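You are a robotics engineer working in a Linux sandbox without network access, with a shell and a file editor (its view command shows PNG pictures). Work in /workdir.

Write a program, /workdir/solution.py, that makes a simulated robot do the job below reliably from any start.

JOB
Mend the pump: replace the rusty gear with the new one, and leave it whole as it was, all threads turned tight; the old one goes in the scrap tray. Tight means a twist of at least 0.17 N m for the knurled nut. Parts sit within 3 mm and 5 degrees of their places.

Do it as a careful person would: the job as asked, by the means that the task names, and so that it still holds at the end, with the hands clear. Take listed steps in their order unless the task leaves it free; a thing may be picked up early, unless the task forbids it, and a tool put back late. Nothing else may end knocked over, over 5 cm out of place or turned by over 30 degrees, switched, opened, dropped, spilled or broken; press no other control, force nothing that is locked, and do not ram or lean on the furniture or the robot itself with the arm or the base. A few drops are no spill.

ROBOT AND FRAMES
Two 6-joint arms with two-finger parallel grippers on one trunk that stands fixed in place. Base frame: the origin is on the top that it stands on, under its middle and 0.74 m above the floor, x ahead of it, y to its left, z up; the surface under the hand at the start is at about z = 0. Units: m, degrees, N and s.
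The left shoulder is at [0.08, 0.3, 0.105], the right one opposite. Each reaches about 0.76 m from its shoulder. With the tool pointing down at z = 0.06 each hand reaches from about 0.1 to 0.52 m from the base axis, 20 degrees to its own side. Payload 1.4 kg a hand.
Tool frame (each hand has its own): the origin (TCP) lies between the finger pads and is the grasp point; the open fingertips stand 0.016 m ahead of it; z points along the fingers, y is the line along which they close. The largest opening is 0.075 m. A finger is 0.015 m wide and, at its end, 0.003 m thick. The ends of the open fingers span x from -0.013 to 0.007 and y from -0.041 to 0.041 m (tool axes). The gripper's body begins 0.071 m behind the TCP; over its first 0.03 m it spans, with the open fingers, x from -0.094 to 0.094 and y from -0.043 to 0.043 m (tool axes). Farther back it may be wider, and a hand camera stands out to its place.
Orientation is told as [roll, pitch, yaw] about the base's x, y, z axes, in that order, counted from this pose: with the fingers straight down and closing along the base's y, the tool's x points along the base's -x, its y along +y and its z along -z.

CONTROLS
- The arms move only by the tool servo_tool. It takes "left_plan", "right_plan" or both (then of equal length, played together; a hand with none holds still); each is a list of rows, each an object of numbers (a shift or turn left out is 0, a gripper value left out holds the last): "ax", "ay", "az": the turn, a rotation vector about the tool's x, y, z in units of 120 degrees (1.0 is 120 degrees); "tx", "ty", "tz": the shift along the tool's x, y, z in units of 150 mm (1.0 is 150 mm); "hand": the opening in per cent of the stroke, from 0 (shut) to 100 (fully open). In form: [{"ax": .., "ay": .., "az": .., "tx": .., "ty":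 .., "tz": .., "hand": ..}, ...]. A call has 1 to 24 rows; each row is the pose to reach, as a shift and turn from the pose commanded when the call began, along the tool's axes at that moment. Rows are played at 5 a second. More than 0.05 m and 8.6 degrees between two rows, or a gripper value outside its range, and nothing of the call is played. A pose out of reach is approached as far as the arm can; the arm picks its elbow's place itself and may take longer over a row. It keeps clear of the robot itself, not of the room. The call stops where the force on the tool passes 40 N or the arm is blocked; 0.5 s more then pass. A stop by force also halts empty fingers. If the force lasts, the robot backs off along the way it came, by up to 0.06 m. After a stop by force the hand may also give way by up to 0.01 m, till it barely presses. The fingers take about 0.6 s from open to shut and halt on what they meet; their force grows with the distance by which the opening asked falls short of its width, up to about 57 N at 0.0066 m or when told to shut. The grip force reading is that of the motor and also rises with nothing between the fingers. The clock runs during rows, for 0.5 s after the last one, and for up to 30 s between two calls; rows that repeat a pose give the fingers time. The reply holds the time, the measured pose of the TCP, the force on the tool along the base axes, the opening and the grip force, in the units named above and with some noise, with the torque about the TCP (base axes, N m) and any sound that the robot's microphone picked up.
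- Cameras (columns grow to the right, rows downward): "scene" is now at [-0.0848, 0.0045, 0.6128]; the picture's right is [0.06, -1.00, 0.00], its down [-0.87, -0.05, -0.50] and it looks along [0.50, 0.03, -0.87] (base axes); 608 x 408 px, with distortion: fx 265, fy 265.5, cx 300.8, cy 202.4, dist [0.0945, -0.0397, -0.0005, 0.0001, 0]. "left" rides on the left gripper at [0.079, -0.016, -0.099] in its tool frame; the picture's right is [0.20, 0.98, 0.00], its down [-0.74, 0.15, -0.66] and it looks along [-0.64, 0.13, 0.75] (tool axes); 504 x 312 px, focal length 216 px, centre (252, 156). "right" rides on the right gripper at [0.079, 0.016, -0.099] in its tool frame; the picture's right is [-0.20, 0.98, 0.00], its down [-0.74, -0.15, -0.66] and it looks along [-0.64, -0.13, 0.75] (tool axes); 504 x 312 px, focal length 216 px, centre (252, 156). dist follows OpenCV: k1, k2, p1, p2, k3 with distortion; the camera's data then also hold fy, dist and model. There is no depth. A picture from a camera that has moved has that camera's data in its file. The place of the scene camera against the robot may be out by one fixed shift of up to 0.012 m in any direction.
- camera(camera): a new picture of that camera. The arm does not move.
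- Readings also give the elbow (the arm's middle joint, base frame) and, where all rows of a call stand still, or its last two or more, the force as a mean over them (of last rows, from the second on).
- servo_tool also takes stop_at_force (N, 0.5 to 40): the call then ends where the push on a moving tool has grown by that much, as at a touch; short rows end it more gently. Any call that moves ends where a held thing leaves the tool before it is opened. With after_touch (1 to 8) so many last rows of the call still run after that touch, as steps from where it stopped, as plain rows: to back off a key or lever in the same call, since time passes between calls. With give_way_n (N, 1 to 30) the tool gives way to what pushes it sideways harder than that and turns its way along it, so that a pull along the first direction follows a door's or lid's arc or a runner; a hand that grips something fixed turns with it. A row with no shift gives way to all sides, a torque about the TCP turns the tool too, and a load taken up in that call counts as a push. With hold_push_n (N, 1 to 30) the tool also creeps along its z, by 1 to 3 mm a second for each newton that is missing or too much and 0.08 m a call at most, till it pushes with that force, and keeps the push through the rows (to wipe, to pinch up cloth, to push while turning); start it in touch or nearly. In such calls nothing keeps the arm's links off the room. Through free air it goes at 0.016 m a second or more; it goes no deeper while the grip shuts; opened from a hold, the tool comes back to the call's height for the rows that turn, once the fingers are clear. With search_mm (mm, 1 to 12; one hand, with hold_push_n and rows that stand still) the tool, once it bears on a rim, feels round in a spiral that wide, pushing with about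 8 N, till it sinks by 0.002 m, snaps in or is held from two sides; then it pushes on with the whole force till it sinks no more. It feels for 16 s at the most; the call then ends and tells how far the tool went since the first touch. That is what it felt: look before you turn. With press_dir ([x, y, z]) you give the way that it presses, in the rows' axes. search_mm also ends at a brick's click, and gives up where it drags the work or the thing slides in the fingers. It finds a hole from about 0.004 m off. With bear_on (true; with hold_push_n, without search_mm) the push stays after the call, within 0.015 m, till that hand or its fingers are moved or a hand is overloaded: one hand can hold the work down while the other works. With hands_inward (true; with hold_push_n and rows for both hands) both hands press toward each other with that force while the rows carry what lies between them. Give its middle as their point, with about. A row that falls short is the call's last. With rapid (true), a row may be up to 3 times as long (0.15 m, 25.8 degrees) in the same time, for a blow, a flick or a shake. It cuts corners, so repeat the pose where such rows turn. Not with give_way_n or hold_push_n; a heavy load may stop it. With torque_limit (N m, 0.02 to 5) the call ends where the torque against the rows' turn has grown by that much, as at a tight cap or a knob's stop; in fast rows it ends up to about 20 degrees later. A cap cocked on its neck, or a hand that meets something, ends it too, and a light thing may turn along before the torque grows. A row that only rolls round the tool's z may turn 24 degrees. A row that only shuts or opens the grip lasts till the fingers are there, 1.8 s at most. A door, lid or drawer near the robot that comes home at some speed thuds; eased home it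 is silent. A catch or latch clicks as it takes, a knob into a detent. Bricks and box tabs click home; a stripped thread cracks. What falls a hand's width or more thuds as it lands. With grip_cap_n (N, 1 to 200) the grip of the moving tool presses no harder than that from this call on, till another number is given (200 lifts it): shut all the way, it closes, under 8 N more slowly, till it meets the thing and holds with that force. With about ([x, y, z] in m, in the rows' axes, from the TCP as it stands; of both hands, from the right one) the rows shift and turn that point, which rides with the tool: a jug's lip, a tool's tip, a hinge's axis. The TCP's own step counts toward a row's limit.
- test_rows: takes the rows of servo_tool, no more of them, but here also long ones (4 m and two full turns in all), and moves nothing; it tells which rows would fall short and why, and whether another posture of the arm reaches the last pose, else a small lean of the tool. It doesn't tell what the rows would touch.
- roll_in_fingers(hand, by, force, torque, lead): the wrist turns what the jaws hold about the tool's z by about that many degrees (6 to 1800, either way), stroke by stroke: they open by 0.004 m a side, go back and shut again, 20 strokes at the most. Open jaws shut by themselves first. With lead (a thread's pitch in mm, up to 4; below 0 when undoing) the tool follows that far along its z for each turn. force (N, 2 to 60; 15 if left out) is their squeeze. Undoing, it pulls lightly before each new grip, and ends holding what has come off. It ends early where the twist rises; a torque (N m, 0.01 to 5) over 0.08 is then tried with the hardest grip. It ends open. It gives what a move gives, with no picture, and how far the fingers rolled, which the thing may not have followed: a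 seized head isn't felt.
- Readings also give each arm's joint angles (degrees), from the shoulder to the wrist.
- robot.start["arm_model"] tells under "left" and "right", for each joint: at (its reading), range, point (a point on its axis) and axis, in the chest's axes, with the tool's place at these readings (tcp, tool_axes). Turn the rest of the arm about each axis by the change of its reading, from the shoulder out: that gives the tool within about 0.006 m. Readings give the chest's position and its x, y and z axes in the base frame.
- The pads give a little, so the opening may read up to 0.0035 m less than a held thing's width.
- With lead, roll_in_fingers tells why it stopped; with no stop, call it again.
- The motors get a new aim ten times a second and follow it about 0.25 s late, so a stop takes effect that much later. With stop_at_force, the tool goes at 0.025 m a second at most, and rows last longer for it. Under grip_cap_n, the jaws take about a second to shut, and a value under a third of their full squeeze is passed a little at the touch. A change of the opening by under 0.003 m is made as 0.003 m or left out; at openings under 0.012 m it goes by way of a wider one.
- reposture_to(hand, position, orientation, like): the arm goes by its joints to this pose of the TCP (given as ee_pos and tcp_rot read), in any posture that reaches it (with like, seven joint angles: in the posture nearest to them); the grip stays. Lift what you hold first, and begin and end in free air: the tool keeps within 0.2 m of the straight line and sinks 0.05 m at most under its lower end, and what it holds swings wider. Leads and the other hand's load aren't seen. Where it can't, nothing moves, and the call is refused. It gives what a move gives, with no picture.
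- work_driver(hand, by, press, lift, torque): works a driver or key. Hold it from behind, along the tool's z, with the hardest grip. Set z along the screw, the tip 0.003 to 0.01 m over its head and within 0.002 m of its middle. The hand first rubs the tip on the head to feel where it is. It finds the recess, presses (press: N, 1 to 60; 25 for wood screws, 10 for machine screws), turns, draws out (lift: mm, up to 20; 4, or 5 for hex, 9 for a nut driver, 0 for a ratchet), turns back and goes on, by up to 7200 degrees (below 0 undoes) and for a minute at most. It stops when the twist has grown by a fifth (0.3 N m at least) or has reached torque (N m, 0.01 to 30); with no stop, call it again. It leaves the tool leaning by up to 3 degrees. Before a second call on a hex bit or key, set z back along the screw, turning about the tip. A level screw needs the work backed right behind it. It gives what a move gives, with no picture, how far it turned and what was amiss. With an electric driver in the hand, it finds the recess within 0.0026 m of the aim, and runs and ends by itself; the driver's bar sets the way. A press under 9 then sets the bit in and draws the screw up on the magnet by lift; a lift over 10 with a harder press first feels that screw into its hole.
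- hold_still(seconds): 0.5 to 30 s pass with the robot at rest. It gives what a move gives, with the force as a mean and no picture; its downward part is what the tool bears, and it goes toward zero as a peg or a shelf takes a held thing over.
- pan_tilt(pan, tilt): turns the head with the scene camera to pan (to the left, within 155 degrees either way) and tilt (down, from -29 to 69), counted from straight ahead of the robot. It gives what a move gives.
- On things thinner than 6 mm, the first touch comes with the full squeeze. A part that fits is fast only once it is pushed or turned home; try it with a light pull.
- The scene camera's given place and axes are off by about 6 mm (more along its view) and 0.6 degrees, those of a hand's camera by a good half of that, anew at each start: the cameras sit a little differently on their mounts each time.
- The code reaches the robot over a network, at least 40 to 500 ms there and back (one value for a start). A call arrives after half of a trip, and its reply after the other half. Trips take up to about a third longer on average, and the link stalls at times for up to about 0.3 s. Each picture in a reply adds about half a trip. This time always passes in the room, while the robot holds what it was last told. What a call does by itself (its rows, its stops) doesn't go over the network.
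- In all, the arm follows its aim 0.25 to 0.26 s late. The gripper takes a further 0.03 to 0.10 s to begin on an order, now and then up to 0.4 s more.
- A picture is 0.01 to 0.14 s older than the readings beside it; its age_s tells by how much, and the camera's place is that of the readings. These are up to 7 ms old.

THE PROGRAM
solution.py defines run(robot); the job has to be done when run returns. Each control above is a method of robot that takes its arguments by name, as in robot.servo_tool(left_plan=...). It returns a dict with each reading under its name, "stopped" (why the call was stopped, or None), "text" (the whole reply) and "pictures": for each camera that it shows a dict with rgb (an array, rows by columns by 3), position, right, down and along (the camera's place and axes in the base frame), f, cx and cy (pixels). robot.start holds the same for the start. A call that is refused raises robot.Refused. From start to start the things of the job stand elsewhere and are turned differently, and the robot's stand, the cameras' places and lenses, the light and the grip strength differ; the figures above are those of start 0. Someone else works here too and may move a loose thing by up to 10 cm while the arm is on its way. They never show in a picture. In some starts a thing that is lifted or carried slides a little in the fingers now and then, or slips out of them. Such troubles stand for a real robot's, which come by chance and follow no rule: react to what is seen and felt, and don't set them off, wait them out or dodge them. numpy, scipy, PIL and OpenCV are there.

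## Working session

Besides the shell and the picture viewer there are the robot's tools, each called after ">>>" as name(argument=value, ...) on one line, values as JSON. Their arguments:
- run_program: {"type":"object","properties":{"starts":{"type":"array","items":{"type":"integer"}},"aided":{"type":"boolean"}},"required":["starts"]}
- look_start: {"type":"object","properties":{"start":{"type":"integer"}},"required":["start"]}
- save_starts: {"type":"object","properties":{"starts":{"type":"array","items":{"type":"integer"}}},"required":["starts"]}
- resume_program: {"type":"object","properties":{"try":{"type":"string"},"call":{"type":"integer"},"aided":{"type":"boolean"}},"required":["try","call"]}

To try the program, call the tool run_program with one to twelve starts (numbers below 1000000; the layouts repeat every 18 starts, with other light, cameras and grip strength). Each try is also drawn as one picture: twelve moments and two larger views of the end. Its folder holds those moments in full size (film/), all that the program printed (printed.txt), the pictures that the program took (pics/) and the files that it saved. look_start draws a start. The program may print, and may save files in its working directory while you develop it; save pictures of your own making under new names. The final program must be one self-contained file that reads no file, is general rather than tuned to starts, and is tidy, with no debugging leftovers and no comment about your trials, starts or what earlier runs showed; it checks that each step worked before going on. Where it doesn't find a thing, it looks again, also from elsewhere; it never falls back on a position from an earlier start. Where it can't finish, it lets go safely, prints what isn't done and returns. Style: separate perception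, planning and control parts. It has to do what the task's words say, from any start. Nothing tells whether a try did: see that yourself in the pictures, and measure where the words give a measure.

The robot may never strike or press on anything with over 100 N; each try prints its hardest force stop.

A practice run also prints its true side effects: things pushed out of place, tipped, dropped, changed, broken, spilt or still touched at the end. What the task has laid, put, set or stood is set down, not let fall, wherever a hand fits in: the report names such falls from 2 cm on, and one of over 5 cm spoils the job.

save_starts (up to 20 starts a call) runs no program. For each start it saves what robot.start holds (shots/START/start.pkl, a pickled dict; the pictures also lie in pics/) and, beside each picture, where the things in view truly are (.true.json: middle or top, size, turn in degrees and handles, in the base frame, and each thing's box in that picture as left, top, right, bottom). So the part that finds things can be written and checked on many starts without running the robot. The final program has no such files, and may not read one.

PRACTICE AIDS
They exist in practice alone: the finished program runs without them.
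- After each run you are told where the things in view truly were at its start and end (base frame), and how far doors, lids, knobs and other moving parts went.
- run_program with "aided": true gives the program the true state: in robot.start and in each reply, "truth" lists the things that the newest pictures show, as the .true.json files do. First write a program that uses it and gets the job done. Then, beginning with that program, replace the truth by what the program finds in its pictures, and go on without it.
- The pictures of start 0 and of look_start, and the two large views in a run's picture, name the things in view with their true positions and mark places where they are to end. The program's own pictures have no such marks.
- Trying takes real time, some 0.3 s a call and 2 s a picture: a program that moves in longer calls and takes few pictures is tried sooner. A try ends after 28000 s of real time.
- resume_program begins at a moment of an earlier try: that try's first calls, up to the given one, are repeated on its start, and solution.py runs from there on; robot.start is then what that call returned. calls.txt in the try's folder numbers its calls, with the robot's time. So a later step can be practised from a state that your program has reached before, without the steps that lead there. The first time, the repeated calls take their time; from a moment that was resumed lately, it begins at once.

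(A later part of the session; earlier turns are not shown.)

View /tmp/m0.png

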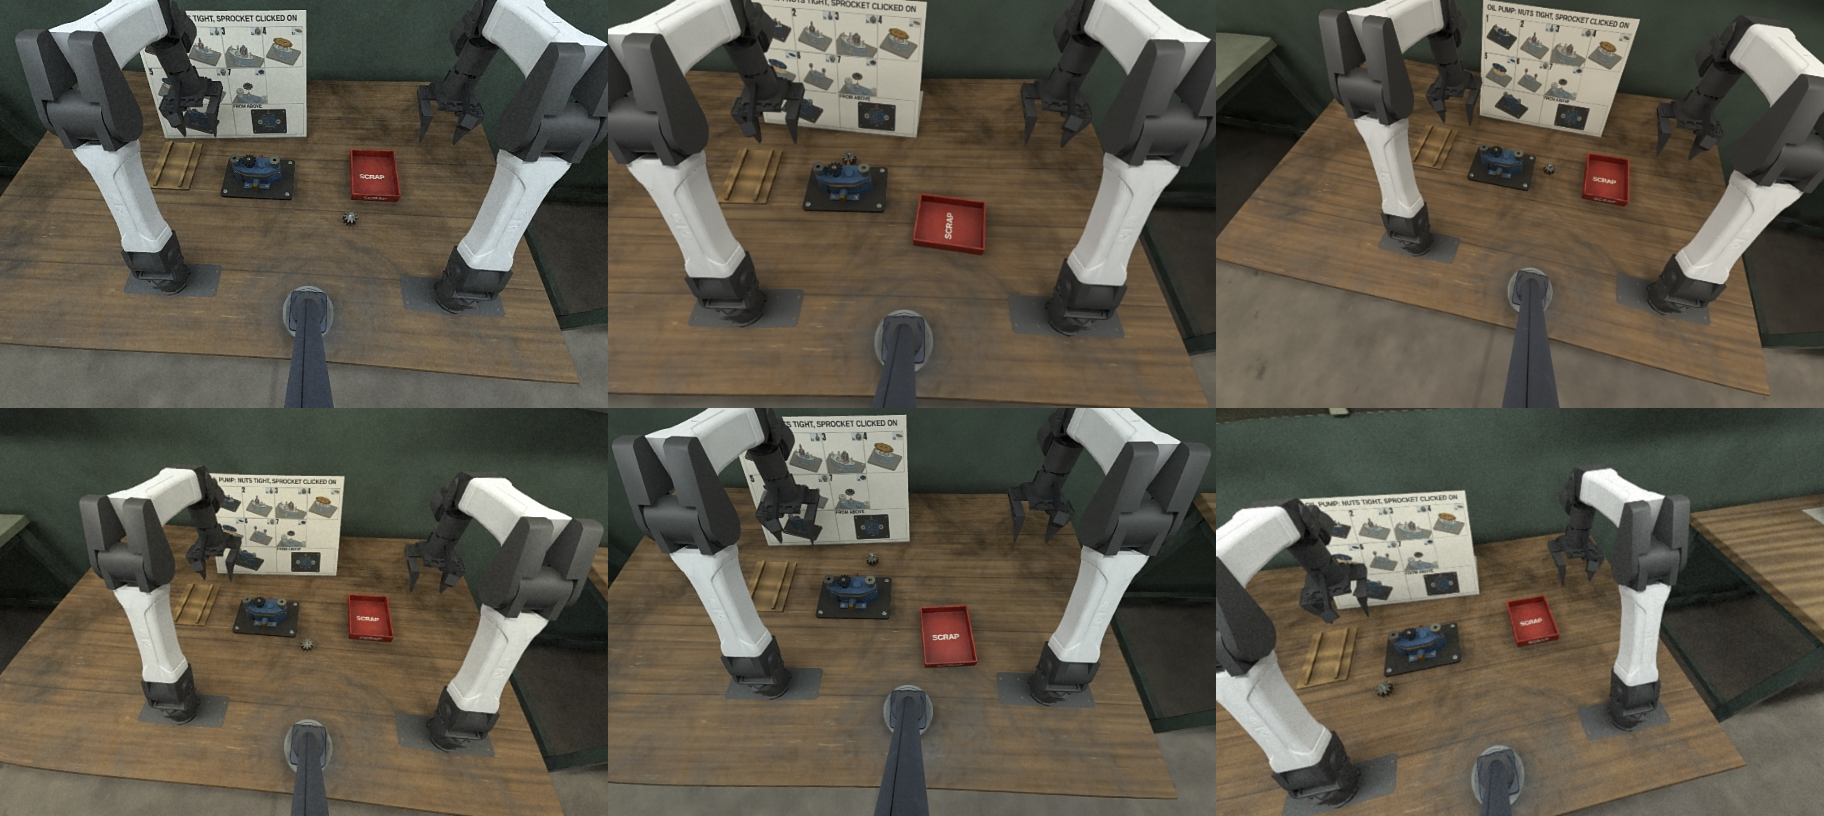

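View /tmp/m1.png

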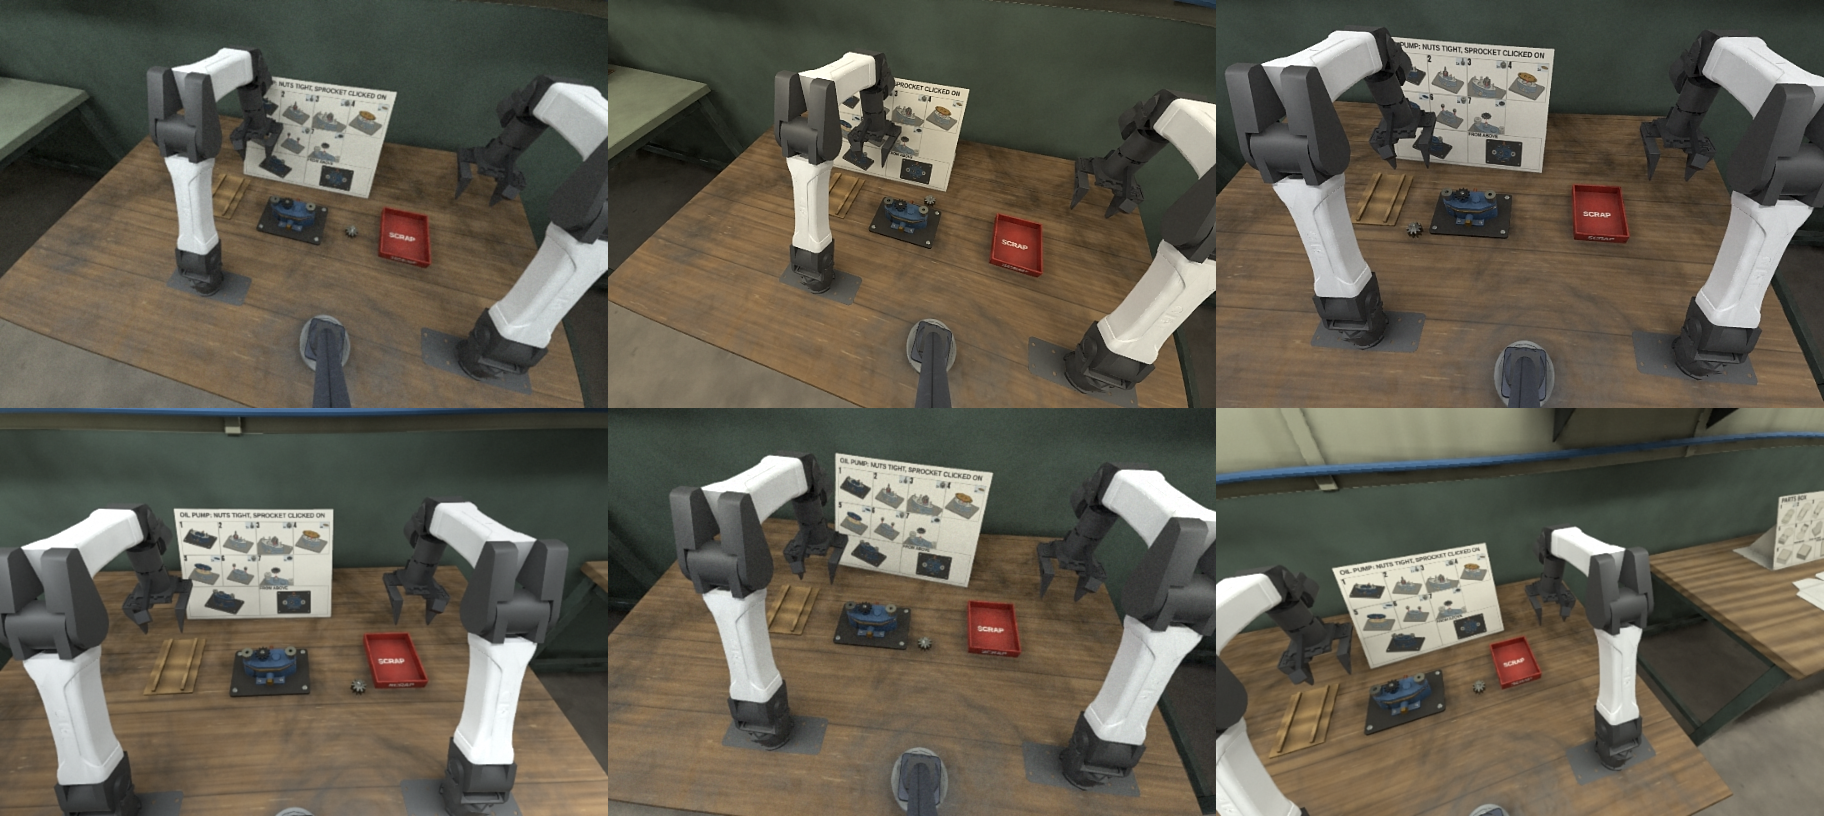

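View /tmp/m2.png

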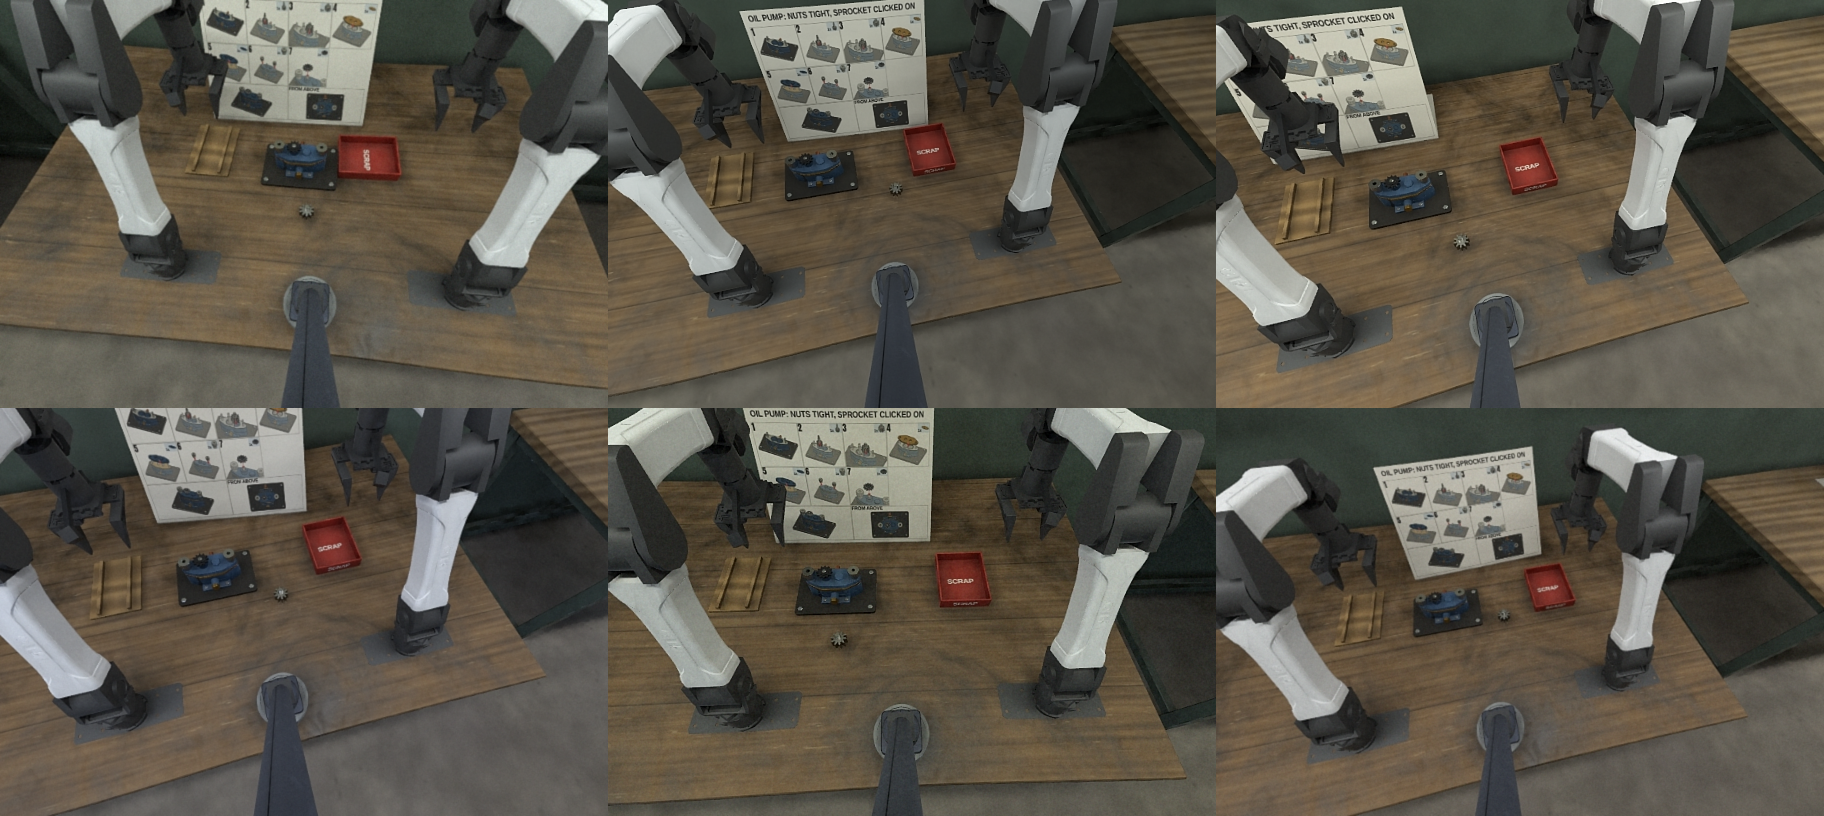

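```bash
mkdir -p /workdir/dev; cd /workdir; cat > dev/base.py <<'EOF'
import numpy as np, cv2, pickle, time
from scipy.spatial.transform import Rotation as Rot
R0 = np.diag([-1.0, 1.0, -1.0])
def rpy2R(rpy): return Rot.from_euler('xyz', rpy, degrees=True).as_matrix() @ R0
def R2rpy(R): return Rot.from_matrix(R @ R0.T).as_euler('xyz', degrees=True)
class Arm:
    def __init__(s, robot, side):
        s.robot, s.side = robot, side
        s.r = robot.start
        s.p = s.pos.copy(); s.R = s.rot.copy()
    @property
    def pos(s): return np.array(s.r[s.side+'_ee_pos'])
    @property
    def rot(s): return rpy2R(s.r[s.side+'_tcp_rot'])
    def row(s, p, R, hand=None):
        t = s.R.T @ (p - s.p) / 0.15
        a = Rot.from_matrix(s.R.T @ R).as_rotvec(degrees=True) / 120
        d = dict(tx=t[0], ty=t[1], tz=t[2], ax=a[0], ay=a[1], az=a[2])
        d = {k: float(v) for k, v in d.items()}
        if hand is not None: d['hand'] = float(hand)
        return d
    def move(s, p=None, R=None, hand=None, step=0.03, astep=8.0, hold=1, **kw):
        p = s.p if p is None else np.array(p, float); R = s.R if R is None else R
        while True:
            rv = Rot.from_matrix(s.R.T @ R).as_rotvec()
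            n = max(1, int(np.ceil(max(np.linalg.norm(p - s.p)/step, np.degrees(np.linalg.norm(rv))/astep))))
            m = min(n, 24-hold)
            poses = [(s.p + (p - s.p)*(i/n), s.R @ Rot.from_rotvec(rv*i/n).as_matrix()) for i in range(1, m+1)]
            if m == n: poses += [poses[-1]]*hold
            s.r = s.robot.servo_tool(**{s.side+'_plan': [s.row(a, b, hand) for a, b in poses]}, **kw)
            if s.r['stopped']:
                print('STOP', s.r['stopped']); s.p, s.R = s.pos, s.rot; return s.r
            s.p, s.R = poses[-1]
            if m == n: return s.r
    def show(s, tag=''):
        print(tag, 'cmd', s.p.round(4), R2rpy(s.R).round(1), 'meas', s.pos, s.r[s.side+'_tcp_rot'], 'F', s.r[s.side+'_force'], 'M', s.r[s.side+'_moment'], 'open', s.r[s.side+'_opening'], s.r[s.side+'_finger_force'], 'q', s.r[s.side+'_joint angles'], 't', s.r['clock'])
EOF
cat dev/base.py > solution.py; cat >> solution.py <<'EOF'
def run(robot):
    print(robot.start.keys()); print(robot.start.get('truth'))
    L = Arm(robot, 'left')
    r = L.move([0.35,0.2,0.2]); print(r['text']); print(r.keys(), r['pictures'].keys()); L.show()
    r = robot.camera(camera='left'); print(r['text']); print(r.keys(), r['pictures'].keys())
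    for p, rpy in [([0.47,0.17,0.14],[0,-15,0]), ([0.47,0.07,0.14],[0,-15,0]), ([0.47,0.17,0.2],[0,-25,0]),([0.47,0.0,0.2],[0,-25,0]),([0.47,0.08,0.2],[0,-25,0]),
                   ([0.35,0.15,0.14],[0,0,0]), ([0.34,0.15,0.11],[0,0,0]), ([0.34,0.15,0.12],[0,30,0]), ([0.34,0.15,0.11],[0,0,90]), ([0.34,0.15,0.11],[0,0,0]),([0.34,0.15,0.11],[0,0,-90])]:
        L.move(p, rpy2R(rpy)); L.show()
        r = robot.camera(camera='left')
    print(r.get('truth'))
EOF
```

```text
(no output)
```

>>> run_program(starts=[2], aided=true)

```text
start 2: the program ran to its end; ended at 25 s after 24 calls; force stops 0; side effects: op sprocket is still touched; picture: runs/002_start2/film.png
truly, at the start (base frame, m): new gear middle [0.362, 0.007, 0.018], turned 58.0 degrees; brass wear plate middle [0.34, 0.15, 0.049], turned -90.0 degrees; pump cover middle [0.34, 0.15, 0.062], turned -90.0 degrees; knurled nut middle [0.34, 0.2, 0.073], turned -90.0 degrees; knurled nut middle [0.34, 0.1, 0.073], turned -90.0 degrees; drive sprocket middle [0.34, 0.165, 0.079], turned -90.0 degrees; scrap tray top [0.36, -0.16, 0.004], turned -90.0 degrees; ribbed rest middle [0.37, 0.385, 0.009], turned -90.0 degrees; scrap tray middle [0.36, -0.16, 0.015], turned -90.0 degrees; leaflet middle [0.632, 0.069, 0.133], turned -91.0 degrees
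truly, at the end (base frame, m): long drive gear middle [0.34, 0.166, 0.056], turned -88.0 degrees; new gear middle [0.362, 0.007, 0.018], turned 58.0 degrees; brass wear plate middle [0.34, 0.15, 0.049], turned -90.0 degrees; pump cover middle [0.34, 0.15, 0.062], turned -90.0 degrees; knurled nut middle [0.34, 0.2, 0.073], turned -90.0 degrees; knurled nut middle [0.34, 0.1, 0.073], turned -90.0 degrees; drive sprocket middle [0.34, 0.166, 0.08], turned -88.0 degrees; scrap tray top [0.36, -0.16, 0.004], turned -90.0 degrees; scrap tray middle [0.36, -0.16, 0.015], turned -90.0 degrees; leaflet middle [0.632, 0.069, 0.133], turned -91.0 degrees; ribbed rest middle [0.37, 0.385, 0.009], turned -90.0 degrees
[17.0, 22.4, 0.0, 83.9, 73.7, 90.4, 17.2] t 12.0
 cmd [0.34 0.15 0.11] [0. 0. 0.] meas [0.3636 0.1937 0.0762] [0.2, -0.5, 0.1] F [6.8, -1.1, 6.0] M [-0.11, 0.13, 0.02] open 0.075 0.0 q [17.1, 20.3, 0.0, 91.5, 67.7, 90.3, 17.2] t 13.3
 cmd [0.34 0.15 0.12] [ 0. 30.  0.] meas [0.3623 0.193  0.0777] [0.2, 16.5, 0.2] F [-6.2, 1.8, -0.7] M [0.07, -0.12, 0.01] open 0.075 0.0 q [15.3, 36.0, 0.0, 72.9, 87.0, 85.9, 14.9] t 14.5
 cmd [0.34 0.15 0.11] [ 0.  0. 90.] meas [0.3561 0.1974 0.0617] [-9.9, -0.8, 89.4] F [3.5, 0.7, 1.5] M [0.06, 0.14, -0.09] open 0.075 0.1 q [12.7, 0.1, 0.0, 119.8, 50.7, 92.8, 101.9] t 17.8
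 cmd [0.34 0.15 0.11] [0. 0. 0.] meas [0.369  0.1937 0.0668] [-1.0, -13.8, 1.6] F [-2.2, 3.1, -1.4] M [-0.03, 0.01, 0.08] open 0.075 0.0 q [18.3, 9.8, 0.0, 106.3, 50.4, 93.8, 19.4] t 21.1
 cmd [0.34 0.15 0.11] [  0.   0. -90.] meas [0.4038 0.1486 0.0853] [22.1, -10.1, -91.5] F [4.3, -8.7, 3.0] M [-0.01, 0.07, 0.57] open 0.0745 0.1 q [30.6, 6.5, 0.0, 109.9, 39.5, 92.3, -59.4] t 24.4
[{'name': 'long drive gear', 'centre': [0.34, 0.166, 0.056], 'size': [0.036, 0.034, 0.06], 'yaw': -88.0, 'tilt': 0, 'foot_top_z': [0.026, 0.086]}, {'name': 'new gear', 'centre': [0.362, 0.007, 0.018], 'size': [0.036, 0.034, 0.035], 'yaw': 58.0, 'tilt': 0, 'foot_top_z': [0.0, 0.035]}, {'name': 'brass wear plate', 'centre': [0.34, 0.15, 0.049], 'size': [0.126, 0.056, 0.005], 'yaw': -90.0, 'tilt': 0, 'foot_top_z': [0.046, 0.051]}, {'name': 'pump cover', 'centre': [0.34, 0.15, 0.062], 'size': [0.126, 0.05, 0.022], 'yaw': -90.0, 'tilt': 0, 'foot_top_z': [0.051, 0.073]}, {'name': 'knurled nut', 'centre': [0.34, 0.2, 0.073], 'size': [0.024, 0.024, 0.024], 'yaw': -90.0, 'tilt': 0, 'foot_top_z': [0.061, 0.085]}, {'name': 'knurled nut', 'centre': [0.34, 0.1, 0.073], 'size': [0.024, 0.024, 0.024], 'yaw': -90.0, 'tilt': 0, 'foot_top_z': [0.061, 0.085]}, {'name': 'drive sprocket', 'centre': [0.34, 0.166, 0.08], 'size': [0.034, 0.034, 0.011], 'yaw': -88.0, 'tilt': 0, 'foot_top_z': [0.074, 0.085]}, {'name': 'scrap tray', 'top': [0.36, -0.16, 0.004], 'size': [0.108, 0.138], 'yaw': -90.0}, {'name': 'scrap tray', 'centre': [0.36, -0.16, 0.015], 'size': [0.12, 0.15, 0.03], 'yaw': -90.0, 'tilt': 0, 'foot_top_z': [0.0, 0.03]}, {'name': 'leaflet', 'centre': [0.632, 0.069, 0.133], 'size': [0.42, 0.193, 0.265], 'yaw': -91.0, 'tilt': 0, 'foot_top_z': [0.0, 0.265]}, {'name': 'ribbed rest', 'centre': [0.37, 0.385, 0.009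], 'size': [0.11, 0.16, 0.017], 'yaw': -90.0, 'tilt': 0, 'foot_top_z': [0.0, 0.017]}]
```

```bash
cd /workdir/runs/002_start2; ls -R . | head -80; cat printed.txt | cut -c1-400; cat calls.txt | cut -c1-300
```

```text
.:
calls.txt
film
film.png
pics
printed.txt
solution.py

./film:
00_0s.png
01_0s.png
02_6s.png
03_6s.png
04_12s.png
05_12s.png
06_18s.png
07_18s.png
08_24s.png
09_24s.png
10_25s.png
11_25s.png

./pics:
000_left.json
000_left.png
000_right.json
000_right.png
000_scene.json
000_scene.png
002_left.json
002_left.png
004_left.json
004_left.png
006_left.json
006_left.png
009_left.json
009_left.png
011_left.json
011_left.png
013_left.json
013_left.png
016_left.json
016_left.png
018_left.json
018_left.png
020_left.json
020_left.png
023_left.json
023_left.png
025_left.json
025_left.png
028_left.json
028_left.png
dict_keys(['stopped', 'text', 'clock', 'left_ee_pos', 'left_tcp_rot', 'left_force', 'left_moment', 'left_opening', 'left_finger_force', 'left_joint angles', 'left_elbow', 'right_ee_pos', 'right_tcp_rot', 'right_force', 'right_moment', 'right_opening', 'right_finger_force', 'right_joint angles', 'right_elbow', 'chest position', 'chest axes', 'head pan, tilt', 'truth', 'pictures', 'arm_model'])
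[{'name': 'new gear', 'centre': [0.362, 0.007, 0.018], 'size': [0.036, 0.034, 0.035], 'yaw': 58.0, 'tilt': 0, 'foot_top_z': [0.0, 0.035]}, {'name': 'brass wear plate', 'centre': [0.34, 0.15, 0.049], 'size': [0.126, 0.056, 0.005], 'yaw': -90.0, 'tilt': 0, 'foot_top_z': [0.046, 0.051]}, {'name': 'pump cover', 'centre': [0.34, 0.15, 0.062], 'size': [0.126, 0.05, 0.022], 'yaw': -90.0, 'tilt': 0, 'foot
clock: 1.2
left_ee_pos: [0.3706, 0.2451, 0.1524]
left_tcp_rot: [-0.4, 2.0, -0.1]
left_force: [-0.2, 0.6, -1.8]
left_moment: [0.04, -0.05, -0.01]
left_opening: 0.075
left_finger_force: 0.1
left_joint angles: [8.5, 21.8, 0.0, 72.6, 87.5, 89.3, 8.4]
left_elbow: [0.177, 0.282, 0.35]
left hand out of reach, approached as far as the arm can: row 3 (row 3: joint 4 at its end (1 is at the shoulder); short by 0.007 m and 0.0 degrees)
right_ee_pos: [0.3972, -0.2947, 0.1188]
right_tcp_rot: [0.5, 1.7, 0.0]
right_force: [0.1, 0.6, -0.1]
right_moment: [0.01, 0.01, 0.02]
right_opening: 0.075
right_finger_force: 0.0
right_joint angles: [0.6, 26.2, 0.0, 74.0, 81.5, 89.5, 0.6]
right_elbow: [0.1969, -0.2991, 0.3419]
left joints allow a turn about the tool's z of: [130.0, -110.0]
chest position: [-0.0001, 0.0001, 0.105]
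chest axes: [[1.0, 0.0, 0.0], [0.0, 1.0, 0.0], [0.0, 0.0, 1.0]]
head pan, tilt: [12.5, 61.6]
dict_keys(['stopped', 'text', 'clock', 'left_ee_pos', 'left_tcp_rot', 'left_force', 'left_moment', 'left_opening', 'left_finger_force', 'left_joint angles', 'left_elbow', 'left hand out of reach, approached as far as the arm can', 'right_ee_pos', 'right_tcp_rot', 'right_force', 'right_moment', 'right_opening', 'right_finger_force', 'right_joint angles', 'right_elbow', "left joints allow a turn abo
 cmd [0.35 0.2  0.2 ] [-0.5  1.  -0. ] meas [0.3706 0.2451 0.1524] [-0.4, 2.0, -0.1] F [-0.2, 0.6, -1.8] M [0.04, -0.05, -0.01] open 0.075 0.1 q [8.5, 21.8, 0.0, 72.6, 87.5, 89.3, 8.4] t 1.2
taken
dict_keys(['stopped', 'text', 'taken', 'truth', 'pictures']) dict_keys(['left'])
 cmd [0.47 0.17 0.14] [ -0. -15.  -0.] meas [0.4868 0.2163 0.1023] [-0.5, -14.6, 0.1] F [-6.0, 2.1, -2.3] M [-0.01, 0.02, -0.04] open 0.075 0.0 q [10.9, 33.4, 0.0, 65.7, 66.4, 92.3, 10.7] t 3.1
 cmd [0.47 0.07 0.14] [ -0. -15.  -0.] meas [0.4911 0.1134 0.1043] [-0.8, -15.4, 0.0] F [-7.6, 4.0, -3.4] M [-0.07, 0.01, -0.07] open 0.075 0.1 q [23.2, 43.6, 0.0, 48.4, 73.5, 95.3, 22.5] t 4.7
 cmd [0.47 0.17 0.2 ] [ -0. -25.  -0.] meas [0.4908 0.2125 0.1556] [0.4, -24.4, 0.3] F [5.8, -2.1, 2.1] M [0.05, 0.04, 0.08] open 0.075 0.1 q [12.5, 25.8, 0.0, 66.5, 63.9, 95.7, 11.7] t 6.4
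 cmd [0.47 0.   0.2 ] [ -0. -25.  -0.] meas [0.4907 0.0453 0.1649] [-0.9, -25.8, -0.1] F [-2.4, 2.3, -0.3] M [-0.07, -0.06, -0.07] open 0.075 0.0 q [32.4, 53.1, 0.0, 17.3, 86.8, 102.7, 29.5] t 8.4
 cmd [0.47 0.08 0.2 ] [ -0. -25.  -0.] meas [0.4905 0.1223 0.1562] [0.4, -25.0, 0.1] F [7.6, -3.5, 4.2] M [0.01, -0.01, 0.02] open 0.075 0.1 q [24.1, 33.9, 0.0, 53.9, 69.4, 100.4, 22.2] t 9.9
 cmd [0.35 0.15 0.14] [0. 0. 0.] meas [0.3728 0.1921 0.0976] [0.4, -0.1, 0.2] F [4.6, -1.1, 0.7] M [0.05, -0.04, 0.07] open 0.075 0.1 q [17.0, 22.4, 0.0, 83.9, 73.7, 90.4, 17.2] t 12.0
 cmd [0.34 0.15 0.11] [0. 0. 0.] meas [0.3636 0.1937 0.0762] [0.2, -0.5, 0.1] F [6.8, -1.1, 6.0] M [-0.11, 0.13, 0.02] open 0.075 0.0 q [17.1, 20.3, 0.0, 91.5, 67.7, 90.3, 17.2] t 13.3
 cmd [0.34 0.15 0.12] [ 0. 30.  0.] meas [0.3623 0.193  0.0777] [0.2, 16.5, 0.2] F [-6.2, 1.8, -0.7] M [0.07, -0.12, 0.01] open 0.075 0.0 q [15.3, 36.0, 0.0, 72.9, 87.0, 85.9, 14.9] t 14.5
 cmd [0.34 0.15 0.11] [ 0.  0. 90.] meas [0.3561 0.1974 0.0617] [-9.9, -0.8, 89.4] F [3.5, 0.7, 1.5] M [0.06, 0.14, -0.09] open 0.075 0.1 q [12.7, 0.1, 0.0, 119.8, 50.7, 92.8, 101.9] t 17.8
 cmd [0.34 0.15 0.11] [0. 0. 0.] meas [0.369  0.1937 0.0668] [-1.0, -13.8, 1.6] F [-2.2, 3.1, -1.4] M [-0.03, 0.01, 0.08] open 0.075 0.0 q [18.3, 9.8, 0.0, 106.3, 50.4, 93.8, 19.4] t 21.1
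 cmd [0.34 0.15 0.11] [  0.   0. -90.] meas [0.4038 0.1486 0.0853] [22.1, -10.1, -91.5] F [4.3, -8.7, 3.0] M [-0.01, 0.07, 0.57] open 0.0745 0.1 q [30.6, 6.5, 0.0, 109.9, 39.5, 92.3, -59.4] t 24.4
[{'name': 'long drive gear', 'centre': [0.34, 0.166, 0.056], 'size': [0.036, 0.034, 0.06], 'yaw': -88.0, 'tilt': 0, 'foot_top_z': [0.026, 0.086]}, {'name': 'new gear', 'centre': [0.362, 0.007, 0.018], 'size': [0.036, 0.034, 0.035], 'yaw': 58.0, 'tilt': 0, 'foot_top_z': [0.0, 0.035]}, {'name': 'brass wear plate', 'centre': [0.34, 0.15, 0.049], 'size': [0.126, 0.056, 0.005], 'yaw': -90.0, 'tilt': 0,
1 1.2 s servo_tool
2 1.2 s camera
3 3.1 s servo_tool
4 3.1 s camera
5 4.7 s servo_tool
6 4.8 s camera
7 6.4 s servo_tool
8 6.4 s camera
9 8.4 s servo_tool
10 8.5 s camera
11 9.9 s servo_tool
12 10.0 s camera
13 12.0 s servo_tool
14 12.1 s camera
15 13.3 s servo_tool
16 13.3 s camera
17 14.5 s servo_tool
18 14.6 s camera
19 17.8 s servo_tool
20 17.9 s camera
21 21.1 s servo_tool
22 21.1 s camera
23 24.4 s servo_tool
24 24.5 s camera
```

View /workdir/runs/002_start2/film.png

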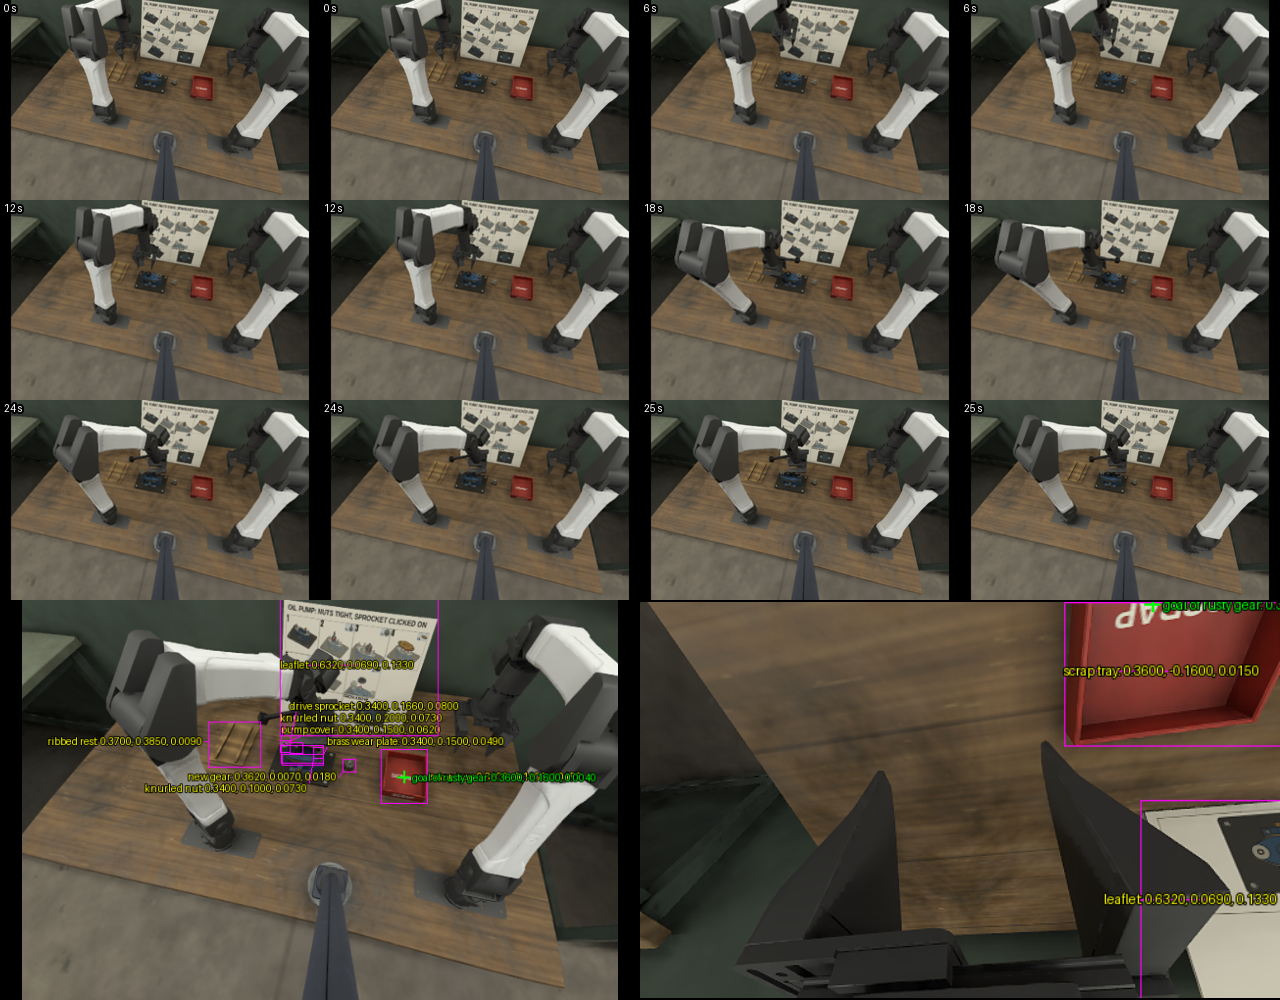

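```bash
cd /workdir; cat > dev/mont.py <<'EOF'
import sys, glob, os
from PIL import Image, ImageDraw
def mont(files, out, cols=3, scale=1.0, rot=False, crop=None):
    ims=[Image.open(f).convert('RGB') for f in files]
    if crop: ims=[i.crop(crop) for i in ims]
    if rot: ims=[i.rotate(180) for i in ims]
    ims=[i.resize((int(i.width*scale),int(i.height*scale)),Image.LANCZOS) for i in ims]
    W=max(i.width for i in ims);H=max(i.height for i in ims)
    rows=(len(ims)+cols-1)//cols
    im=Image.new('RGB',(W*cols,H*rows))
    for k,(i,f) in enumerate(zip(ims,files)):
        ImageDraw.Draw(i).text((3,3),os.path.basename(f),fill=(255,255,0))
        im.paste(i,((k%cols)*W,(k//cols)*H))
    im.save(out)
if __name__=='__main__':
    import argparse
    a=argparse.ArgumentParser();a.add_argument('files',nargs='+');a.add_argument('-o',default='/tmp/m.png');a.add_argument('-c',type=int,default=3);a.add_argument('-s',type=float,default=1);a.add_argument('-r',action='store_true');a.add_argument('--crop',type=int,nargs=4)
    a=a.parse_args();mont(a.files,a.o,a.c,a.s,a.r,a.crop)
EOF
cd runs/002_start2/pics; python3 /workdir/dev/mont.py 00[2469]_left.png 01[13]_left.png -r -c 2 -s 1.7 -o /tmp/a.png;  python3 /workdir/dev/mont.py 01[68]_left.png 02*_left.png -r -c 2 -s 1.7 -o /tmp/b.png
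```

```text
(no output)
```

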